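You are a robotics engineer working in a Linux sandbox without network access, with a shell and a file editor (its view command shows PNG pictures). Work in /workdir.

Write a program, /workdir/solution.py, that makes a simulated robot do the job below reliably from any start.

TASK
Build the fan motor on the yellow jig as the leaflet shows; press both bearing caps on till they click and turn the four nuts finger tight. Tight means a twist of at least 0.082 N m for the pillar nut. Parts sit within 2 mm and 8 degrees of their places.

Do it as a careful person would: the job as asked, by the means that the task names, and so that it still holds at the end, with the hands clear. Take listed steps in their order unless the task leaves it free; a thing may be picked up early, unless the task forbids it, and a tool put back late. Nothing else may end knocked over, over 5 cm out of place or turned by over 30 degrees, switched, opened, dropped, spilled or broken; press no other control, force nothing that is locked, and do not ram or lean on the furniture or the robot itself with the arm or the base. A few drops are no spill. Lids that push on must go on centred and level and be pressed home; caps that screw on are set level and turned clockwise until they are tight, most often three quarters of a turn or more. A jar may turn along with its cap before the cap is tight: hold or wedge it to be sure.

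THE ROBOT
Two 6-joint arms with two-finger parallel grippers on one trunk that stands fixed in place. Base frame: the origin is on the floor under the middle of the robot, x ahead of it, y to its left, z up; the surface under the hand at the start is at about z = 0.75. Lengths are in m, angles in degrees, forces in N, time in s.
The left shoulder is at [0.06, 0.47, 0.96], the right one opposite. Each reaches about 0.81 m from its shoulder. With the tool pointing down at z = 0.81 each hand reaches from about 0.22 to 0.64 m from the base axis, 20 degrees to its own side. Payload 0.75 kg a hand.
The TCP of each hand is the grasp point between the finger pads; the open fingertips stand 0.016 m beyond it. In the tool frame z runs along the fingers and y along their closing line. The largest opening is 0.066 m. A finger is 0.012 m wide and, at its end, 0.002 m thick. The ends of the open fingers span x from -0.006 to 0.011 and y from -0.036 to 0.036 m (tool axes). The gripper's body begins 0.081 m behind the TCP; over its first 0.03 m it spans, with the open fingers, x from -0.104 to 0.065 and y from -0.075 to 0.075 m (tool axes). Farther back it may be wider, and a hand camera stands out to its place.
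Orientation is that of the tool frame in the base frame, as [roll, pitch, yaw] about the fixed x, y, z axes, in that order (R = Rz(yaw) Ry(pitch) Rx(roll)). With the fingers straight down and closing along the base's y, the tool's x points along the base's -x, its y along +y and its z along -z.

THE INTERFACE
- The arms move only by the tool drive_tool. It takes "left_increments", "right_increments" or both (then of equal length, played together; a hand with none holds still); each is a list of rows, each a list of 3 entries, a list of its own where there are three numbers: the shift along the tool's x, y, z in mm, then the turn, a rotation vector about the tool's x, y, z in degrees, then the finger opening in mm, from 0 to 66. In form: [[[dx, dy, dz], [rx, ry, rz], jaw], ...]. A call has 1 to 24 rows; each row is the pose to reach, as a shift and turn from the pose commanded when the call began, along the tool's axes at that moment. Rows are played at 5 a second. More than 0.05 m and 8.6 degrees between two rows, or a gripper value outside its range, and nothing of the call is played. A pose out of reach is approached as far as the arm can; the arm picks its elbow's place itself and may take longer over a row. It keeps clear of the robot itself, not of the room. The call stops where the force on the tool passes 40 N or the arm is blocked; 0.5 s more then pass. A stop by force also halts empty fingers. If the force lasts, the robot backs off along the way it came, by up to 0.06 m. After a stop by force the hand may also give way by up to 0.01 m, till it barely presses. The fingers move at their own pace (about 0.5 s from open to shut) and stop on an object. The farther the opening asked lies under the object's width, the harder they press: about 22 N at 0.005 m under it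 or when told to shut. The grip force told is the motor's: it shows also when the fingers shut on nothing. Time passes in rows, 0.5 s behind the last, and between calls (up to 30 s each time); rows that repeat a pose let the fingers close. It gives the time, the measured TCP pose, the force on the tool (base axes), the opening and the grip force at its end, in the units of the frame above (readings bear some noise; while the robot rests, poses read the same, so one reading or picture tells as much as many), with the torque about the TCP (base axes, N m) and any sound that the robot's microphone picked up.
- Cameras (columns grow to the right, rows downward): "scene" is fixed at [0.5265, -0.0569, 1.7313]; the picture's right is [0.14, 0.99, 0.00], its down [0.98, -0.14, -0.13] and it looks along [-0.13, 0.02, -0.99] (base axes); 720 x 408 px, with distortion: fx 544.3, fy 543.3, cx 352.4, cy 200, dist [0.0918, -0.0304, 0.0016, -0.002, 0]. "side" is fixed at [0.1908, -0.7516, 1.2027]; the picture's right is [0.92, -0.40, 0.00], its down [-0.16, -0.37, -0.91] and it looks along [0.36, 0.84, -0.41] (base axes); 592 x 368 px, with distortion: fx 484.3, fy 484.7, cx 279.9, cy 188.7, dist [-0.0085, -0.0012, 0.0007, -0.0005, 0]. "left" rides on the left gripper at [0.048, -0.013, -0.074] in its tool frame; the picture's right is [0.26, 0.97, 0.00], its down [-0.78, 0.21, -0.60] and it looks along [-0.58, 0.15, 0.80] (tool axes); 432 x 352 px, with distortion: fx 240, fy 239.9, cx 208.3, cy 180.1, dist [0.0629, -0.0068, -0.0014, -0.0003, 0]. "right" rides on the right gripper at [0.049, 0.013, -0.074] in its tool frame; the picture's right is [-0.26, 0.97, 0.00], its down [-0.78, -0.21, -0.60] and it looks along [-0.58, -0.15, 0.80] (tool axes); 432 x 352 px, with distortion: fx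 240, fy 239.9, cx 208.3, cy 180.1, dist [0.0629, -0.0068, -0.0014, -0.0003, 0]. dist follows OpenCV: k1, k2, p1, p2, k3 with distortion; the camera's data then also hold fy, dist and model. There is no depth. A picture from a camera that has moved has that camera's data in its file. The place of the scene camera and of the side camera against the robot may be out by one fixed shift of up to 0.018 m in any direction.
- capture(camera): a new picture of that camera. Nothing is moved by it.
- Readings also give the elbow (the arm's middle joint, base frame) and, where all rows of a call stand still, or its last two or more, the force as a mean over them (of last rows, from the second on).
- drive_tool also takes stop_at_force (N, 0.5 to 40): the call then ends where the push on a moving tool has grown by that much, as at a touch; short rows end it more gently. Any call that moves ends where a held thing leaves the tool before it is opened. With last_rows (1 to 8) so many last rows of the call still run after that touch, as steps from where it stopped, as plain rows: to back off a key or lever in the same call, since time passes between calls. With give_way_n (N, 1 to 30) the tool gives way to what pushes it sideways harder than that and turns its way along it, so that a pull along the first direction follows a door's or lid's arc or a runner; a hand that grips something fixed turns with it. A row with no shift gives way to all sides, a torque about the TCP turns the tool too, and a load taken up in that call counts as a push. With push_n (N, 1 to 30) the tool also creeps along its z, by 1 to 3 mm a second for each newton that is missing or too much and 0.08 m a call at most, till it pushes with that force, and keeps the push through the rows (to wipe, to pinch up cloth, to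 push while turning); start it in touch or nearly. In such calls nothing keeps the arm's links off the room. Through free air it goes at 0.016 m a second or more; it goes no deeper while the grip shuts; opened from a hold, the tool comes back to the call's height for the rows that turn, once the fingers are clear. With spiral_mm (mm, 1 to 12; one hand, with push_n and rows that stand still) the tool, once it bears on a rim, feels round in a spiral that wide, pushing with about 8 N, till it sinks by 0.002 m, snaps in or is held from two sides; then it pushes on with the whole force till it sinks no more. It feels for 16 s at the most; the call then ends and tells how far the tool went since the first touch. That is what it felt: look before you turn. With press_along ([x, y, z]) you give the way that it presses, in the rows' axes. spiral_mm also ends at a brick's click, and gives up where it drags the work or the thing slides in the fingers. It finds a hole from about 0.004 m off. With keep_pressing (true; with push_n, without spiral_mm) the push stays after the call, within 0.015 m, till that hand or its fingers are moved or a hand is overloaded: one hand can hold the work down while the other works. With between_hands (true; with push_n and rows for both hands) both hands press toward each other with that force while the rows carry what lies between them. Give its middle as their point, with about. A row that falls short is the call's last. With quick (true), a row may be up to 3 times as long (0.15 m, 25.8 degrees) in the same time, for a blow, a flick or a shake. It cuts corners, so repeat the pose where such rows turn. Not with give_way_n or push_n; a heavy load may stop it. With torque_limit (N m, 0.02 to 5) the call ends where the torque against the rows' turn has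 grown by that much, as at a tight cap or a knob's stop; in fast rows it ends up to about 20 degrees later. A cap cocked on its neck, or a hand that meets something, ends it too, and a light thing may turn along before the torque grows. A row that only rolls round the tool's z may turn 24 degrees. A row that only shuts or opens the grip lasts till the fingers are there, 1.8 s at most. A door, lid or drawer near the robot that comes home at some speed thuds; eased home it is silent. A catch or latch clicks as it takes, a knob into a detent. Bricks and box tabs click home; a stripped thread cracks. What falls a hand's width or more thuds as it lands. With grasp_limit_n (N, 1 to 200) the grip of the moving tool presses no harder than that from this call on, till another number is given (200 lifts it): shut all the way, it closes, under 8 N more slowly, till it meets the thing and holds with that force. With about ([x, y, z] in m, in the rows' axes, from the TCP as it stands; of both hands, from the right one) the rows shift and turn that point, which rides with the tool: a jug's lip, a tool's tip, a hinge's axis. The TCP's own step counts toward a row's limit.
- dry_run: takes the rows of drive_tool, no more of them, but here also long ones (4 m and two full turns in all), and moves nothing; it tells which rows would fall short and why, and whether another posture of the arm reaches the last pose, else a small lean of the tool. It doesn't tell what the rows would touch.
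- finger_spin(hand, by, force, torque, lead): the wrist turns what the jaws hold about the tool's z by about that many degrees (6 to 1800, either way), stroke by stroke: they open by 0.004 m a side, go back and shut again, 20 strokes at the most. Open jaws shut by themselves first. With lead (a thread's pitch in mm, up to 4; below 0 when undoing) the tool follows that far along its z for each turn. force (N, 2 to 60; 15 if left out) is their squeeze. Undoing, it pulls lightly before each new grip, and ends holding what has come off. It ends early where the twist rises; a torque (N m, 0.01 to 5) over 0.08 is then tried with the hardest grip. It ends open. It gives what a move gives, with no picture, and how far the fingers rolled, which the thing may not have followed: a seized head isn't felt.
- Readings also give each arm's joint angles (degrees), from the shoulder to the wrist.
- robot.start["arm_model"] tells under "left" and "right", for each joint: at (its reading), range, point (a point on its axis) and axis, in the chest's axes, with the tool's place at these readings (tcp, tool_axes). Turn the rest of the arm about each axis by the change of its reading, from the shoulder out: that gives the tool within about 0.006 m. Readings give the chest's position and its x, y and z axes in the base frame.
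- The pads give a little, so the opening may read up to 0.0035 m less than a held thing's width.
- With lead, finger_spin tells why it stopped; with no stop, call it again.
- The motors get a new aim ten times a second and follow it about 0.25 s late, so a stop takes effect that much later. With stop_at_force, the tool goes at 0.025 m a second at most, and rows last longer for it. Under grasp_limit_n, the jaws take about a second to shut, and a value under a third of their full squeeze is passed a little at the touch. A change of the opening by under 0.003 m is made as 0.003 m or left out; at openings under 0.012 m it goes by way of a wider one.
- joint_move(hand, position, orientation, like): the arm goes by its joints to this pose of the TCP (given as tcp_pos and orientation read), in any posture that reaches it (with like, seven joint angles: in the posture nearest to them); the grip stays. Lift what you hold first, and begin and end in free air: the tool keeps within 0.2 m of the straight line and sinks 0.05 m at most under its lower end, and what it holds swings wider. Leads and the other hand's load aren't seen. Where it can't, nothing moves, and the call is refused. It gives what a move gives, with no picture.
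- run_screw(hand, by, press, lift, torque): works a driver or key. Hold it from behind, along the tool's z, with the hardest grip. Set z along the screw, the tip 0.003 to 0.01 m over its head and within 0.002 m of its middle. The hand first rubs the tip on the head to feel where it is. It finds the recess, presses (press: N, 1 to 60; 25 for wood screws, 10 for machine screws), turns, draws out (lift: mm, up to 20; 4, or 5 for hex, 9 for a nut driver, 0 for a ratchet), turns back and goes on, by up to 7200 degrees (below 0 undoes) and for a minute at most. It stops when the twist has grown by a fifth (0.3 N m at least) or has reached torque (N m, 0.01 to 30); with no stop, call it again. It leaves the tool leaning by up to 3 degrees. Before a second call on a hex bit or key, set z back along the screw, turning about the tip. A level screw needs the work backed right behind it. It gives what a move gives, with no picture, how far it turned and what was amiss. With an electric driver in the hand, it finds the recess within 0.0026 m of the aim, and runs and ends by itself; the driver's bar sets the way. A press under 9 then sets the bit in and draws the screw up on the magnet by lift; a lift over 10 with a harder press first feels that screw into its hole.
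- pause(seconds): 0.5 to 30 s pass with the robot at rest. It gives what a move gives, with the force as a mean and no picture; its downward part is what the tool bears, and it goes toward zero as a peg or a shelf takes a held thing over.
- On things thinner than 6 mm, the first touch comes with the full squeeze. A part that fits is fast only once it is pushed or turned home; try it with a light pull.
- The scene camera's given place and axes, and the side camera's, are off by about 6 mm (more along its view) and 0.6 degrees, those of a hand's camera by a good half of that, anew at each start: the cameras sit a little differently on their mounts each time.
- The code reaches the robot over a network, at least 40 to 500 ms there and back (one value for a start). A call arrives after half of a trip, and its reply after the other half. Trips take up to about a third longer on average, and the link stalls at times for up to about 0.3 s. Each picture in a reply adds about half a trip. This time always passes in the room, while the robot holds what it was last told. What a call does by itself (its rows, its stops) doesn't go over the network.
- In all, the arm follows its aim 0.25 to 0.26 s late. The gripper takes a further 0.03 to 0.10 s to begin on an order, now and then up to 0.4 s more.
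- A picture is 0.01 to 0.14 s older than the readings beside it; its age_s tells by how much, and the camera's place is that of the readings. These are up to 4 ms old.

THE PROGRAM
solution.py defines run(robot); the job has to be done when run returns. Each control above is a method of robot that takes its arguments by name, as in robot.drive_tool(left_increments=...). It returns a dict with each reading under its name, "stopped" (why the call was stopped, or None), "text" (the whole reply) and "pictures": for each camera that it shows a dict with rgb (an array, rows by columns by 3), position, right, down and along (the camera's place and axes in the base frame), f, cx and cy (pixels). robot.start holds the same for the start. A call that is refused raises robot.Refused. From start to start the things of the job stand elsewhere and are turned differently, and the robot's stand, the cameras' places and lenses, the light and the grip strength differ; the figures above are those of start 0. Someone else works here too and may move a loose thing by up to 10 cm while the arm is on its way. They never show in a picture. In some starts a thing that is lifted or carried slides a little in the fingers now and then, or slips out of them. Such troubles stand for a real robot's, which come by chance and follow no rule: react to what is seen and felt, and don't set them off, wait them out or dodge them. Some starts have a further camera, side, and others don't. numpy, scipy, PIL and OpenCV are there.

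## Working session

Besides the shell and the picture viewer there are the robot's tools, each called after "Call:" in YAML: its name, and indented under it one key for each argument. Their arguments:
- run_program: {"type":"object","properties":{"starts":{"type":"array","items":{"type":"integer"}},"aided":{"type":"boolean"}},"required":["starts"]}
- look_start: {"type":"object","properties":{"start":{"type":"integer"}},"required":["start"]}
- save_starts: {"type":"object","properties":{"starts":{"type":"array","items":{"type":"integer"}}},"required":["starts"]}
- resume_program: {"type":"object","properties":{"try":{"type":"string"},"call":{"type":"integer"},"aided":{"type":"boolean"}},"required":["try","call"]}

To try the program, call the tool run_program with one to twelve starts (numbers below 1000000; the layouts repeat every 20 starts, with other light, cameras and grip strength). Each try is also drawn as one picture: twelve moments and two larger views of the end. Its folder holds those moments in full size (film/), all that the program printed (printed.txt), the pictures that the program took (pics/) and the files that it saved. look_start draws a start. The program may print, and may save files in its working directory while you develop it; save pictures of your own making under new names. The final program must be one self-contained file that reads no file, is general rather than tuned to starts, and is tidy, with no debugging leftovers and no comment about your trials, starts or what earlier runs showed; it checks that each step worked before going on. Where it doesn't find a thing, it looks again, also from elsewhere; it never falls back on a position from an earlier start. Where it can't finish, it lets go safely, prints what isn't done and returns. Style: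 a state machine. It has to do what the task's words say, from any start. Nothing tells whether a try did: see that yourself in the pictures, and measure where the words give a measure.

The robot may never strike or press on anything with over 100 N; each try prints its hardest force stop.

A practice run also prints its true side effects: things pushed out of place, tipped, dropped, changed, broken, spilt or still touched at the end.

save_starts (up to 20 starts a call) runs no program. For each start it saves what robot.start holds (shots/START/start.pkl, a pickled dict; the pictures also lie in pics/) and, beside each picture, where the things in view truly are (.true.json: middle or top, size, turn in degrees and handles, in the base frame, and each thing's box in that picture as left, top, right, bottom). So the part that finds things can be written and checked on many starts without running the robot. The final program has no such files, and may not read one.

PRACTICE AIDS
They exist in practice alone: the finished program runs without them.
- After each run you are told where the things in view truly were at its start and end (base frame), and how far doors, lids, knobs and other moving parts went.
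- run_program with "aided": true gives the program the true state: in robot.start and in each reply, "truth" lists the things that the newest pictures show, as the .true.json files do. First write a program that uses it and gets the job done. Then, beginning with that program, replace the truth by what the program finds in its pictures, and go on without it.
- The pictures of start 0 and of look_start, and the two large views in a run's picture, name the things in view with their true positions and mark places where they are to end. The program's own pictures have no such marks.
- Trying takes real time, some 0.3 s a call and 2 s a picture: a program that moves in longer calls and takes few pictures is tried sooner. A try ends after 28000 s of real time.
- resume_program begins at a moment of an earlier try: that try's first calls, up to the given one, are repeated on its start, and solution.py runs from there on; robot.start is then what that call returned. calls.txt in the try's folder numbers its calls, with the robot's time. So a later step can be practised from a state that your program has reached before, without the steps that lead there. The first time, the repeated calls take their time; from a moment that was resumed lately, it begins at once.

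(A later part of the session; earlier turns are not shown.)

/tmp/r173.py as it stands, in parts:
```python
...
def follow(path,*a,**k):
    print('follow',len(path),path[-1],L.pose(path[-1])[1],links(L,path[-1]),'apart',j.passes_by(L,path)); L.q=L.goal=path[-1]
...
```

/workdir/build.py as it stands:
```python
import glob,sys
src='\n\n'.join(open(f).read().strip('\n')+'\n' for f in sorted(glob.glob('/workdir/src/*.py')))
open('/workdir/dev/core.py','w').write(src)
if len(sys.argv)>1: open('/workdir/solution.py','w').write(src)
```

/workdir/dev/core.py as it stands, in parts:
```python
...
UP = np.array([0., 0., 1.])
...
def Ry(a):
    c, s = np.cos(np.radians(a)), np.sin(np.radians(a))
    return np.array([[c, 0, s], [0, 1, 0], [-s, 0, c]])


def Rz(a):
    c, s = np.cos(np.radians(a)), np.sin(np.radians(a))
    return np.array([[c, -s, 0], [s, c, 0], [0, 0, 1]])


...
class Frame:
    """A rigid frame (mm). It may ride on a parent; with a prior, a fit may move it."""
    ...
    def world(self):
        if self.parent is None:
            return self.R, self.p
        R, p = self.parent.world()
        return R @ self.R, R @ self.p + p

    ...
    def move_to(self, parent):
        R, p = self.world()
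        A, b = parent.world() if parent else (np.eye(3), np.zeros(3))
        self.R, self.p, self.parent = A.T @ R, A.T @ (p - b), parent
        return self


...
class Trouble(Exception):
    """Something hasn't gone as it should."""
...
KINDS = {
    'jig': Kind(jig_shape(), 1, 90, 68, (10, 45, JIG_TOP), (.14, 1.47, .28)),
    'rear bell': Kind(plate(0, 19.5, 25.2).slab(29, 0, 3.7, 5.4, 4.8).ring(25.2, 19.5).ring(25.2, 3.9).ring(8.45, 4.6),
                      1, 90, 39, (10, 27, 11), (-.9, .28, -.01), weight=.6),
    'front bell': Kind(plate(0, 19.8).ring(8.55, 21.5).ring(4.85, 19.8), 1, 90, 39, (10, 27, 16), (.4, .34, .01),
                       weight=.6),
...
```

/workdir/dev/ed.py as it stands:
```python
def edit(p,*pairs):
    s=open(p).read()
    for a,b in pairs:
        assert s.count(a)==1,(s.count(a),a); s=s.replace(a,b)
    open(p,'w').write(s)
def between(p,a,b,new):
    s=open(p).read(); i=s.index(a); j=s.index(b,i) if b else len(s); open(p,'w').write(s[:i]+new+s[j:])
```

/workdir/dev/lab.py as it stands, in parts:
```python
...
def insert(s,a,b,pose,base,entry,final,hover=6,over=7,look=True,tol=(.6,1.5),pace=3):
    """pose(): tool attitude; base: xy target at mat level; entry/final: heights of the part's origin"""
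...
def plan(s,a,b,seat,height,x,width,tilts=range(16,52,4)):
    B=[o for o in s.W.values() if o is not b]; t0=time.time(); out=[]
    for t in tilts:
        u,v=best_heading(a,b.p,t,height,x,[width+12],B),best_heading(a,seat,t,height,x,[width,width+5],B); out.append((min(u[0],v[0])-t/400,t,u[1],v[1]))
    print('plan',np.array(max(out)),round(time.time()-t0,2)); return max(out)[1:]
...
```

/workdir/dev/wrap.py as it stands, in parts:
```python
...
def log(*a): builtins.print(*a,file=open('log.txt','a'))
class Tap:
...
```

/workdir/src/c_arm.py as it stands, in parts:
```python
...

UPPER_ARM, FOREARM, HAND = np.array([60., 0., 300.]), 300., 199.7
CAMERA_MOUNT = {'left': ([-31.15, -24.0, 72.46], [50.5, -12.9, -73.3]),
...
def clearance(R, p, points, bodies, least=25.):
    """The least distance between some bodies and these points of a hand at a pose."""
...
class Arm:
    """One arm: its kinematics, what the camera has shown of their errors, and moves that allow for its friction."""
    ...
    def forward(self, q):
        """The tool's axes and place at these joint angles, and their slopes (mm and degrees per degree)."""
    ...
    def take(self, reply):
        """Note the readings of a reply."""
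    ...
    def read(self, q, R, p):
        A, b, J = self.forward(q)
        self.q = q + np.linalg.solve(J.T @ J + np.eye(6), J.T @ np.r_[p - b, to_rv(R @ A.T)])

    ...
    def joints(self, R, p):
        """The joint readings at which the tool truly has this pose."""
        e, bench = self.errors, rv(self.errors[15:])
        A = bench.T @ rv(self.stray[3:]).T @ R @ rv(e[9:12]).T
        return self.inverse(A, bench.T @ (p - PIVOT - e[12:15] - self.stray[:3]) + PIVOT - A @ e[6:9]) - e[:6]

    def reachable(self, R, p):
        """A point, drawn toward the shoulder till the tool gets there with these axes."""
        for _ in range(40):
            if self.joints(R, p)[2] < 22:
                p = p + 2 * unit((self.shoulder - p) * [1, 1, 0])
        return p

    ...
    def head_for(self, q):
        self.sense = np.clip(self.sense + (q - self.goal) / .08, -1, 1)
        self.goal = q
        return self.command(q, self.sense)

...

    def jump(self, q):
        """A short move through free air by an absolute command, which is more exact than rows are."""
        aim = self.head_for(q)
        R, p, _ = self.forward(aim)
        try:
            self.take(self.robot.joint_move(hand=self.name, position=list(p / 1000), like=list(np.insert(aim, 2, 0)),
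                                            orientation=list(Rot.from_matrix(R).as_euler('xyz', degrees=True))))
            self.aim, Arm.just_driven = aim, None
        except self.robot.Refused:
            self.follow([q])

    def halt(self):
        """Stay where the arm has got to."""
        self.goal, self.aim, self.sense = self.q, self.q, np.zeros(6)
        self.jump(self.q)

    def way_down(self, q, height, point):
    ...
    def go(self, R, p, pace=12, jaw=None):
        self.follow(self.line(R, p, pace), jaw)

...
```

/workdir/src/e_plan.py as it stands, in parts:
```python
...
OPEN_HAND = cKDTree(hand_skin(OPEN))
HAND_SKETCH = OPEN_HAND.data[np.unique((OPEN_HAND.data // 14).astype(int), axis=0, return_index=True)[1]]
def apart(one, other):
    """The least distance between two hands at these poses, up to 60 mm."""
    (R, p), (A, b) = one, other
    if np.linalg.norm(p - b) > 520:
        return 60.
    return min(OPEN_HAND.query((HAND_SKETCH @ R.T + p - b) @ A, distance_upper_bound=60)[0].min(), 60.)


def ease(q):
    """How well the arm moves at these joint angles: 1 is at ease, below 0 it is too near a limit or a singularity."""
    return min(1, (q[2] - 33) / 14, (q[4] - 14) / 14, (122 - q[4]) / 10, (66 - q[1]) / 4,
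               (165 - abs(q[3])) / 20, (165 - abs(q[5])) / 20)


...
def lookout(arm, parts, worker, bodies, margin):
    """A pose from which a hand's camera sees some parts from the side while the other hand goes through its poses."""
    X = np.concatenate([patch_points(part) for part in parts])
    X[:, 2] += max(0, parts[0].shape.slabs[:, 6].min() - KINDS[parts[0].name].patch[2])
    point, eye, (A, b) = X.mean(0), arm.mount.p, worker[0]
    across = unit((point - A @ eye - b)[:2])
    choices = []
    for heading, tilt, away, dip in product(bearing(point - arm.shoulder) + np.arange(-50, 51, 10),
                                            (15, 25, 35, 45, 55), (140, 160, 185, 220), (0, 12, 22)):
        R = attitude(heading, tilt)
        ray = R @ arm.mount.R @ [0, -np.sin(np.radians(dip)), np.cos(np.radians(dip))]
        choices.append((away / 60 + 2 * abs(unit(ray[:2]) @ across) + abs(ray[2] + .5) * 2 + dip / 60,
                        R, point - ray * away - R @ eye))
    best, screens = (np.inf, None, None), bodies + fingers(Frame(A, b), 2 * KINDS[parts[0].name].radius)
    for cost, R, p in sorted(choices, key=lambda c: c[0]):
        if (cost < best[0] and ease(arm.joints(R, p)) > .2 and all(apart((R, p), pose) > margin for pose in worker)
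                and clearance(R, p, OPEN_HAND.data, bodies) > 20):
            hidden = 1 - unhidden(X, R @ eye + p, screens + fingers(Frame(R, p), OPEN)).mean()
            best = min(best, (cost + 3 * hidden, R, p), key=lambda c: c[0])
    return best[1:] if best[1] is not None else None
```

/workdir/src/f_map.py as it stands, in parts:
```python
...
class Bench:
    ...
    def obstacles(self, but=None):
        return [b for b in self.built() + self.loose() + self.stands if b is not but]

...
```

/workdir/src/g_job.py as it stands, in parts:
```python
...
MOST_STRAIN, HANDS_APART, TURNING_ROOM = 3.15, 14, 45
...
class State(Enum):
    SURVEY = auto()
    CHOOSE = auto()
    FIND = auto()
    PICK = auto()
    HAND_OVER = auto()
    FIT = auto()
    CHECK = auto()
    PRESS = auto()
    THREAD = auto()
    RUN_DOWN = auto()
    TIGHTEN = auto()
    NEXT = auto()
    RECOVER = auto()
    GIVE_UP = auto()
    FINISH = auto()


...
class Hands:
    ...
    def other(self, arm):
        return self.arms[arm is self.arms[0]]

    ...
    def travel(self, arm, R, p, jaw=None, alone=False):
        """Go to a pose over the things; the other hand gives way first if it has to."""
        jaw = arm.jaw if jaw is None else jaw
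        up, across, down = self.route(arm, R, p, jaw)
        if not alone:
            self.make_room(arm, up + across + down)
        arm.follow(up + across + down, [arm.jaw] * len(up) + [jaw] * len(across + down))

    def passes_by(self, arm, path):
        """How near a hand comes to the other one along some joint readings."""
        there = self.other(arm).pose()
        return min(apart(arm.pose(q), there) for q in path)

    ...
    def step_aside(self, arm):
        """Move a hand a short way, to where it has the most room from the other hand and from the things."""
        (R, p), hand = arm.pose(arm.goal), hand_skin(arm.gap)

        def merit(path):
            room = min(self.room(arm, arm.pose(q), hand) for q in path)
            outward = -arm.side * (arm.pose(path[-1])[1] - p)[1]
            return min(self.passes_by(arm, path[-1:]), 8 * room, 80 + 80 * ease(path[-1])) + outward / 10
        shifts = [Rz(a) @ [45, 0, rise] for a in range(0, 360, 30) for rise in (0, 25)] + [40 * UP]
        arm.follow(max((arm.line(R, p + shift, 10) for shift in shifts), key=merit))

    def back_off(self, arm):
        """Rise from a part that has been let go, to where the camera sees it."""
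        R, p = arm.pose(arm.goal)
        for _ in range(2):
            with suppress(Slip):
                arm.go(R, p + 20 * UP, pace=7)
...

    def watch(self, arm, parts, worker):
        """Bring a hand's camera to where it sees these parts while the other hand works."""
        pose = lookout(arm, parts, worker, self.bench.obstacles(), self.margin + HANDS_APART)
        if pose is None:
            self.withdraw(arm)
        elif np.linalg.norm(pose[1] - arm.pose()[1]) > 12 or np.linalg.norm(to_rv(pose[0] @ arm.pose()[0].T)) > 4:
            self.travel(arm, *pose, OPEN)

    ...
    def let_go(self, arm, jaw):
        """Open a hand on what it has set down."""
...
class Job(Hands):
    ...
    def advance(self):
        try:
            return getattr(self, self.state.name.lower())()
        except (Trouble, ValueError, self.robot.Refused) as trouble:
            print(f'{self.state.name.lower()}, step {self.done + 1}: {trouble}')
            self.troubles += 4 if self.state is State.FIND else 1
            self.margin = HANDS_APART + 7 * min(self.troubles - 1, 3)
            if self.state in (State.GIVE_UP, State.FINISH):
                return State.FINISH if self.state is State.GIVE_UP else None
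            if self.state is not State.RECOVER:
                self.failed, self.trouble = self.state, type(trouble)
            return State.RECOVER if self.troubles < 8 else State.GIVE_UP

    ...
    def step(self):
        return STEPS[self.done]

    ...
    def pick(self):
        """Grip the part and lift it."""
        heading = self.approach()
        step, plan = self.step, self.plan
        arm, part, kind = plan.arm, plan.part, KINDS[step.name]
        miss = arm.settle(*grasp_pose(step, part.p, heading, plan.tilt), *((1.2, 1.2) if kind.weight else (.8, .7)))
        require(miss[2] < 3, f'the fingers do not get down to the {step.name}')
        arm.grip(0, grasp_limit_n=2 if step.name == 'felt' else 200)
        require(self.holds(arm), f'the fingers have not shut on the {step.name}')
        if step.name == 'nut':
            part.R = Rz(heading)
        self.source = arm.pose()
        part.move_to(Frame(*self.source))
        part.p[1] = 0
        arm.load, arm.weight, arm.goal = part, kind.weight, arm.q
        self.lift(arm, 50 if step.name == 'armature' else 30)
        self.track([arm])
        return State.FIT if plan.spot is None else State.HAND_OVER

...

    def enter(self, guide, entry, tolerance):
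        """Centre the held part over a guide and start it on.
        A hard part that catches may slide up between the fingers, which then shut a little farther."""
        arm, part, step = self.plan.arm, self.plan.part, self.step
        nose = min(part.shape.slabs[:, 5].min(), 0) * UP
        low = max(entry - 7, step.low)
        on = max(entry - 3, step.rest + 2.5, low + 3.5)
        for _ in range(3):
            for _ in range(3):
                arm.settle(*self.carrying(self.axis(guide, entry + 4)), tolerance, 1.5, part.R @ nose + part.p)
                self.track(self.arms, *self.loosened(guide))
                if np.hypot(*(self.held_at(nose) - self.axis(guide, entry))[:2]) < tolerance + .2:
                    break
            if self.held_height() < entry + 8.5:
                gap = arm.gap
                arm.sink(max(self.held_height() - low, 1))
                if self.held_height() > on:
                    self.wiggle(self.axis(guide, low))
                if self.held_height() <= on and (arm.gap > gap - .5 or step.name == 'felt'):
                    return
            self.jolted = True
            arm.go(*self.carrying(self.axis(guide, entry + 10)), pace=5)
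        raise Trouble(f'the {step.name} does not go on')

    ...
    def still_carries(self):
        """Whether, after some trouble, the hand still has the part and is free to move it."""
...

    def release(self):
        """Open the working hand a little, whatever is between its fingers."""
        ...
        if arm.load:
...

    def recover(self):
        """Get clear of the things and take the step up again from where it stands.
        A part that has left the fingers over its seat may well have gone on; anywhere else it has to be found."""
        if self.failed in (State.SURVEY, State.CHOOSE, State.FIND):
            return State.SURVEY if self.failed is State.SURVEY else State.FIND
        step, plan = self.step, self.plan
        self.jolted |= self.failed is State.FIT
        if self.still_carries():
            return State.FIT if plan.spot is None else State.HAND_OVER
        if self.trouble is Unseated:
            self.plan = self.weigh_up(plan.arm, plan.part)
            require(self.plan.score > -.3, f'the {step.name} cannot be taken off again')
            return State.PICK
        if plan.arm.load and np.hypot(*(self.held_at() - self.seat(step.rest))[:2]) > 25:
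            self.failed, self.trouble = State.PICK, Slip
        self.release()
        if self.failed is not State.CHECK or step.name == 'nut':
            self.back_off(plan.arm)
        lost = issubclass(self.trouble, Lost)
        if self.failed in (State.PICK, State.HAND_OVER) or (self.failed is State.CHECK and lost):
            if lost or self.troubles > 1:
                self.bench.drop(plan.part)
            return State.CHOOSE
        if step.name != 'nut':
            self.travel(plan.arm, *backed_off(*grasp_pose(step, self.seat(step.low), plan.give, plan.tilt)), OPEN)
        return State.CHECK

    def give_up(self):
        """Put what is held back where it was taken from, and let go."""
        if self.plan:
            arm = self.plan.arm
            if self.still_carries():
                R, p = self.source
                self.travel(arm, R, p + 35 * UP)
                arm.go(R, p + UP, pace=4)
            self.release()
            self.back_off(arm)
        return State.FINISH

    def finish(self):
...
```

```bash
cd /workdir && cat > /tmp/e1.py <<'EOF'
exec(open('dev/ed.py').read())
edit('src/c_arm.py',
("UPPER_ARM, FOREARM, HAND = np.array([60., 0., 300.]), 300., 199.7","UPPER_ARM, FOREARM, FOREARM_RADIUS, HAND = np.array([60., 0., 300.]), 300., 42., 199.7"),
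('''    def reachable(self, R, p):''','''    def limb(self, R, p):
        """A pose of the tool, and points along the forearm that holds it there."""
        q = self.joints(R, p)
        elbow = self.shoulder + Rz(self.side * q[0]) @ Ry(q[1]) @ UPPER_ARM
        return R, p, np.linspace(elbow, p - R[:, 2] * HAND, 13)

    def reachable(self, R, p):'''),
('''    def jump(self, q):
        """A short move through free air by an absolute command, which is more exact than rows are."""
        aim = self.head_for(q)
        R, p, _ = self.forward(aim)
        try:
            self.take(self.robot.joint_move(hand=self.name, position=list(p / 1000), like=list(np.insert(aim, 2, 0)),
                                            orientation=list(Rot.from_matrix(R).as_euler('xyz', degrees=True))))
            self.aim, Arm.just_driven = aim, None
        except self.robot.Refused:
            self.follow([q])

    def halt(self):
        """Stay where the arm has got to."""
        self.goal, self.aim, self.sense = self.q, self.q, np.zeros(6)
        self.jump(self.q)
''','''    def order(self, aim):
        """Give the joints an absolute command, which is more exact than rows are, but is refused near the other arm."""
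        R, p, _ = self.forward(aim)
        self.take(self.robot.joint_move(hand=self.name, position=list(p / 1000), like=list(np.insert(aim, 2, 0)),
                                        orientation=list(Rot.from_matrix(R).as_euler('xyz', degrees=True))))
        self.aim, Arm.just_driven = aim, None

    def jump(self, q):
        """A short move through free air."""
        try:
            self.order(self.head_for(q))
        except self.robot.Refused:
            self.follow([q])

    def halt(self):
        """Stay where the arm has got to."""
        self.goal, self.sense = self.q, np.zeros(6)
        self.aim = self.head_for(self.q)
        with suppress(self.robot.Refused):
            self.order(self.aim)
'''))
edit('src/e_plan.py',
('''    """The least distance between two hands at these poses, up to 60 mm."""
    (R, p), (A, b) = one, other
    if np.linalg.norm(p - b) > 520:
        return 60.
    return min(OPEN_HAND.query((HAND_SKETCH @ R.T + p - b) @ A, distance_upper_bound=60)[0].min(), 60.)
''','''    """The least distance between two limbs, up to 60 mm: from hand to hand, or from a hand to the other forearm."""
    def off_hand(limb, points, radius):
        return OPEN_HAND.query((points - limb[1]) @ limb[0], distance_upper_bound=60 + radius)[0].min() - radius
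    if np.linalg.norm(one[1] - other[1]) > 520:
        return 60.
    return min(60., off_hand(other, HAND_SKETCH @ one[0].T + one[1], 0),
               off_hand(other, one[2], FOREARM_RADIUS), off_hand(one, other[2], FOREARM_RADIUS))
'''),
("sees some parts from the side while the other hand goes through its poses.","sees some parts from the side while the other limb goes through its poses."),
("point, eye, (A, b) = X.mean(0), arm.mount.p, worker[0]","point, eye, (A, b, _) = X.mean(0), arm.mount.p, worker[0]"),
('''        if (cost < best[0] and ease(arm.joints(R, p)) > .2 and all(apart((R, p), pose) > margin for pose in worker)
                and clearance(R, p, OPEN_HAND.data, bodies) > 20):''','''        if (cost < best[0] and ease(arm.joints(R, p)) > .2
                and all(apart(arm.limb(R, p), limb) > margin for limb in worker)
                and clearance(R, p, OPEN_HAND.data, bodies) > 20):'''))
edit('src/g_job.py',
("    HAND_OVER = auto()\n","    HAND_OVER = auto()\n    PUT_BACK = auto()\n"),
('''        """How near a hand comes to the other one along some joint readings."""
        there = self.other(arm).pose()
        return min(apart(arm.pose(q), there) for q in path)''','''        """How near an arm comes to the other one along some joint readings."""
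        there = self.other(arm).limb(*self.other(arm).pose())
        return min(apart(arm.limb(*arm.pose(q)), there) for q in path)'''),
("most room from the other hand and from the things","most room from the other arm and from the things"),
('''            return min(self.passes_by(arm, path[-1:]), 8 * room, 80 + 80 * ease(path[-1])) + outward / 10
''','''            return (min(self.passes_by(arm, path[-1:]), 8 * room, 80 + 80 * ease(path[-1])) + outward / 10
                    + 3 * min(self.passes_by(arm, path), HANDS_APART))
'''),
('''        pose = lookout(arm, parts, worker, self.bench.obstacles(), self.margin + HANDS_APART)
''','''        limbs = [self.other(arm).limb(*pose) for pose in worker]
        pose = lookout(arm, parts, limbs, self.bench.obstacles(), self.margin + HANDS_APART)
'''),
("        except (Trouble, ValueError, self.robot.Refused) as trouble:","        except (Trouble, ValueError, LookupError, self.robot.Refused) as trouble:"),
('''        self.source = arm.pose()
        part.move_to(Frame(*self.source))
''','''        self.source = arm.pose(), part.world()
        part.move_to(Frame(*arm.pose()))
'''),
('''    def enter(self, guide, entry, tolerance):''','''    def put_back(self):
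        """Set the held part down where it was taken from, so that it can be gripped afresh."""
        arm, part, ((R, p), place) = self.plan.arm, self.plan.part, self.source
        self.travel(arm, R, p + 35 * UP)
        arm.go(R, p + UP, pace=4)
        self.let_go(arm, self.step.width + 8)
        part.R, part.p = place
        self.back_off(arm)
        return State.CHOOSE

    def enter(self, guide, entry, tolerance):'''),
('''        if self.still_carries():
            return State.FIT if plan.spot is None else State.HAND_OVER
''','''        if self.still_carries():
            if self.failed is State.FIT and not KINDS[step.name].stand and not KINDS[step.name].weight:
                return State.PUT_BACK
            return State.FIT if plan.spot is None else State.HAND_OVER
'''),
("        if self.failed in (State.PICK, State.HAND_OVER) or (self.failed is State.CHECK and lost):","        if self.failed in (State.PICK, State.HAND_OVER, State.PUT_BACK) or (self.failed is State.CHECK and lost):"),
('''        if self.plan:
            arm = self.plan.arm
            if self.still_carries():
                R, p = self.source
                self.travel(arm, R, p + 35 * UP)
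                arm.go(R, p + UP, pace=4)
            self.release()
            self.back_off(arm)
        return State.FINISH
''','''        if self.plan and self.still_carries():
            self.put_back()
        elif self.plan:
            self.release()
            self.back_off(self.plan.arm)
        return State.FINISH
'''))
EOF
python3 /tmp/e1.py && python3 build.py && cat src/f_map.py | sed -n 95,250p; python3 /tmp/r173.py
```

```text
    return body.loosen((shift, shift, .01), (.01, .01, 3 * shift if KINDS[body.name].period else .01))


def try_out(view, name, p, things, shift, lean=.01):
    """The body of a kind, near a place and turned any way, that fits a view best."""
    period, bodies = KINDS[name].period, []
    for yaw in np.arange(0, period or 1, 22.5):
        body = make(name, p, Rz(yaw)).loosen(shift, (lean, lean, 10 if period else .01))
        search([(view, [body])], body, things, tries=80 if lean < 1 else 400)
        found = fit([(view, [body])], [body], things, spans=(2.5, 1.5))[0]
        bodies.append((np.prod(found.agreement()) / (found.agreement()[1] + 30), body))
    return max(bodies, key=lambda b: b[0])[1].fix()


def make(name, p, R=None):
    return Body(KINDS[name].shape, R, p, name=name)


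class Bench:
    """What is known of the mat, the jig and the parts."""

    def __init__(self, p):
        self.jig = Body(KINDS['jig'].shape, p=p, name='jig')
        self.things, self.stands, self.inspected = [self.jig], [], []
        self.mat = Frame(p=p)
        self.mat_half = np.zeros(2)

    def outline(self, views):
        """Find the mat's rectangle: the blue that reaches the jig."""
        z = self.jig.p[2]
        blue = np.any([from_above(v, likeness(v, (0, 0, 0)), z) > .45 for v in views], axis=0)
        labels = cv2.connectedComponents(cv2.morphologyEx(np.uint8(blue), cv2.MORPH_OPEN, np.ones((4, 4))))[1]
        near = np.bincount(labels[np.linalg.norm(GRID - self.jig.p[:2], axis=2) < 110])
        mat = np.isin(labels, 1 + np.nonzero(near[1:] > 60)[0])
        if mat.any():
            centre, size, turn = cv2.minAreaRect(np.float32(GRID[mat]))
            self.mat = Frame(Rz(wrap(turn, 90)), (*centre, z))
            self.mat_half = np.roll(size, int(round((turn - wrap(turn, 90)) / 90))) / 2

    def off_mat(self, xy):
        """How far these places lie outside the mat; below 0 on it."""
        return (np.abs((xy - self.mat.p[:2]) @ self.mat.R[:2, :2]) - self.mat_half).max(-1)

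    def floor(self, xy):
        return self.jig.p[2] - TRAY_HEIGHT * (self.off_mat(xy) > 0)

    def anchor(self, views, jigs):
        """Fix the jig between the places where the hands' views have it, and the views against it."""
        self.jig.p = np.r_[np.mean([jig.p[:2] for jig in jigs], axis=0), self.jig.p[2]]
        self.jig.R = Rz(wrap(bearing(jigs[0].R[:, 0]), 90))
        for view, jig in zip(views, jigs):
            turn = self.jig.R @ Rz(90 * round((bearing(jig.R[:, 0]) - bearing(self.jig.R[:, 0])) / 90)) @ jig.R.T
            view.tool.R, view.tool.p = turn @ view.tool.R, turn @ (view.tool.p - jig.p) + self.jig.p
        self.jig.loosen((40, 40, 5), (.01, .01, 20))
        fit([(view, [self.jig]) for view in views], [self.jig] + [view.tool for view in views], spans=(3, 3, 2, 1.5))
        self.jig.fix()

    def built(self):
        return [b for b in self.things if self.jig in b.chain()]

    def loose(self, name=None):
        return [b for b in self.things if b.parent is None and b is not self.jig and name in (None, b.name)]

    def obstacles(self, but=None):
        return [b for b in self.built() + self.loose() + self.stands if b is not but]

    def shaken(self):
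        """The jig, freed for a fit as far as work on it may have moved it."""
        return self.jig.loosen((1.2, 1.2, .01), (.01, .01, 1.5))

    def drop(self, body):
        self.things = [b for b in self.things if b is not body]

    def forget(self, views, least):
        """Drop the loose parts that aren't where these views should show them."""
        for body in self.loose():
            if resemblance(views, body, self.things)[2] > 40 and credit(views, body, self.things) < least:
                self.drop(body)

    def notice_gaps(self, views):
        """Drop the loose parts in whose place these views show the bare mat."""
        for body, view in product(self.loose(), views):
            X = patch_points(body)
            if body in self.things and view.inside(view.project(X)).all() and view.local(X)[:, 2].min() > 30:
                bare = view.sample(likeness(view, (0, 0, 0)), view.project(X))
                if np.mean(bare > .5) > .7 and resemblance([view], body, self.things)[0] < .3:
                    print(f'a {body.name} has been moved')
                    self.drop(body)

    def missing(self):
        return [name for name, kind in KINDS.items() if sum(b.name == name for b in self.things) < kind.count]

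    def berths(self, name, astray):
        """Where a part may be: its floor, the height of its underside, and the region of the grid.
        One that has gone astray may stand anywhere on the mat, on the table or on a large thing."""
        z, off = self.jig.p[2], self.off_mat(GRID)
        floors = [(z, off < 0)] * bool(KINDS[name].stand)
        floors.append((z - TRAY_HEIGHT, (off > 12) & (GRID[..., 0] < self.mat.p[0] + 40)))
        for body in self.things:
            if KINDS[body.name].period == 90 and KINDS[name].period != 90:
                (R, p), slab = body.world(), body.shape.slabs[0]
                floors.append((p[2] + slab[6], np.abs((GRID - p[:2]) @ R[:2, :2]).max(2) < slab[2]))
        others = [(floor, floor + FOOT.get(name, 0), region) for floor, region in floors]
        return [(z, z + KINDS[name].stand, off < 0)] + (others if astray and name != 'armature' else [])

    def hints(self, view, name, floor, z, region):
        """The vacant places where a view shows the colour of a kind."""
        kind = KINDS[name]
        r0, r1, height = kind.patch
        plan = from_above(view, likeness(view, kind.colour), z + height)
        score = ring_mean(plan, r0, r1) - .7 * ring_mean(plan, kind.radius + 4, kind.radius + 10)
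        score = cv2.GaussianBlur(score, (0, 0), 1.2) * region
        places = [np.r_[xy, z] for xy in peaks(score, kind.radius * 1.5, .1, 14)]
        return [p for p in places if self.vacant(view, make(name, p), floor)][:kind.count + 2]

    def discover(self, views, names, astray=False, least=CLEAR_SIGN):
        """Add the parts of these kinds that some views show and that aren't known yet.
        At a place that has been inspected before, only a clear sign counts."""
        guesses = []
        for name in names:
            for berth in self.berths(name, astray):
                sure = []
                for view in views:
                    for hint in self.hints(view, name, *berth):
                        if any(np.linalg.norm(p - hint) < 12 for p in sure):
                            continue
                        body = try_out(view, name, hint, self.things, (4.5, 4.5, .01))
                        if credit([view], body, self.things) > FAINT_SIGN:
                            fit([(v, [body]) for v in views], [stand_loose(body, 3)], self.things, spans=(2.5, 1.5))
                            guesses.append((credit(views, body.fix(), self.things), body, view, berth[0]))
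                            sure += [body.p] if guesses[-1][0] > .55 else []
        for score, body, view, floor in sorted(guesses, key=lambda g: -g[0]):
            needed = CLEAR_SIGN if any(np.linalg.norm(body.p - p) < 15 for p in self.inspected) else least
            if score > needed and body.name in self.missing() and self.vacant(view, body, floor):
                self.things.append(body)
                if body.name == 'armature':
                    self.stands.append(Body(ARMATURE_BLOCK, p=np.r_[body.p[:2], floor]))

    def vacant(self, view, body, floor):
        """Whether nothing that is known accounts for the place where a view shows this body over a floor."""
        X = patch_points(body)
        rays = X - view.frame.world()[1]
        behind = X + rays * (np.maximum(X[:, 2:] - floor - .5, 0) / np.maximum(-rays[:, 2:], 20))
        return view.clear(behind, self.things).mean() > .6 and view.inside(view.project(X)).mean() > .6

    def adjust(self, views):
        """Fit the loose parts and some views together."""
        bodies = [stand_loose(b, 3) for b in self.loose()]
        fit([(v, self.things) for v in views], bodies + [v.tool for v in views], spans=(3, 2.5, 2, 1.5))
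        for b in bodies:
            b.fix()

    def complete(self, views, astray=False):
        """Look for the missing parts, the large ones first. In the end a faint sign will do for one gone astray."""
        for size, least in ((10, CLEAR_SIGN), (0, CLEAR_SIGN), (0, FAINT_SIGN if astray else CLEAR_SIGN)):
            self.discover(views, [name for name in self.missing() if KINDS[name].radius > size], astray, least)
057: left [  40.84   33.38   99.02   98.19   23.83 -119.16] [448.99  35.61 859.44] right [ 48.87  42.92  63.13 -16.2   52.24  28.83] 25 24.56926016529868
left [ 75.15  54.83  56.86 -60.04  68.27  97.84] [366.52 -60.2  856.86] head 1.3701113078494813 tilt 54.81351986028358 (array([ 131.7 ,  199.55, 1083.76]), array([203.14, -69.91, 972.91]))
right [ 48.29  43.72  59.38 -13.    56.31  25.56] [496.78 -36.75 884.67] head 23.9437701805839 tilt 23.27243258570374 (array([ 226.8 , -282.84, 1135.35]), array([ 421.2 ,  -64.71, 1067.34]))
turn 39.43073983470132
right after [ 52.19  56.15  37.28 -24.08  78.19  67.57] (array([ 233.22, -246.75, 1077.27]), array([ 416.8 ,  -10.16, 1059.34])) apart 15.537021765989678
follow 7 [ 78.65  48.31  69.92 -61.62  67.77 105.71] [327.55 -37.7  856.86] (array([ 111.92,  211.23, 1114.73]), array([163.93, -47.93, 972.85])) apart 21.432439352872343
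follow 7 [ 77.66  40.69  85.17 -65.18  63.53 112.79] [327.55   7.3  856.86] (array([ 111.51,  234.5 , 1148.37]), array([163.48,  -3.04, 972.66])) apart 48.58942084922687
follow 8 [ 76.46  31.16  97.68 -67.18  61.43 115.44] [327.55  52.3  881.86] (array([ 108.36,  269.16, 1185.66]), array([163.05,  41.99, 997.51])) apart 60.0
follow 21 [ 34.62  -0.78 119.29  -4.17  37.49   4.85] [400.   250.   936.14] (array([ 106.02,  438.23, 1260.79]), array([ 322.94,  288.45, 1117.57])) apart 36.74068969505987
```

```bash
cd /workdir && sed -i 's/arm.go(R, p + UP, pace=4)/arm.go(R, p - UP, pace=4)/' src/g_job.py && python3 build.py && cat > dev/force2.py <<'EOF'
from wrap import *
N=int(os.getcwd().split('start')[-1])
class Forced(Dev):
    off=None; used=()
    def enter(s,guide,entry,tol):
        which={175:(),177:(2,),178:(2,9),179:(2,6),180:(1,3),181:(2,8,10),182:(9,),183:(2,)}[N]
        if s.done in which and s.done not in s.used and guide==s.step.stages[-1][0]:
            s.used=s.used+(s.done,)
            if s.step.name!='felt': raise Trouble('forced')
            s.off=Rz(N*77)@[3.5,0,0]; log('   forced offset',s.off)
        try: return super().enter(guide,entry,tol)
        finally: s.off=None
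    def axis(s,g,h): return super().axis(g,h)+(0 if s.off is None else s.off)
def test(robot):
    j=Forced(Tap(robot)); j.until={178:10,179:7,181:11,182:10}.get(N,4)
    try: j.run()
    except Exception: log(traceback.format_exc()); builtins.print(traceback.format_exc()[-700:])
    builtins.print('END',j.robot.n,j.robot.clock,'done',j.done)
EOF
cat > solution.py <<'EOF'
import sys; sys.path.insert(0,'/workdir/dev')
from force2 import test
def run(robot): test(robot)
EOF
```

```text
(no output)
```

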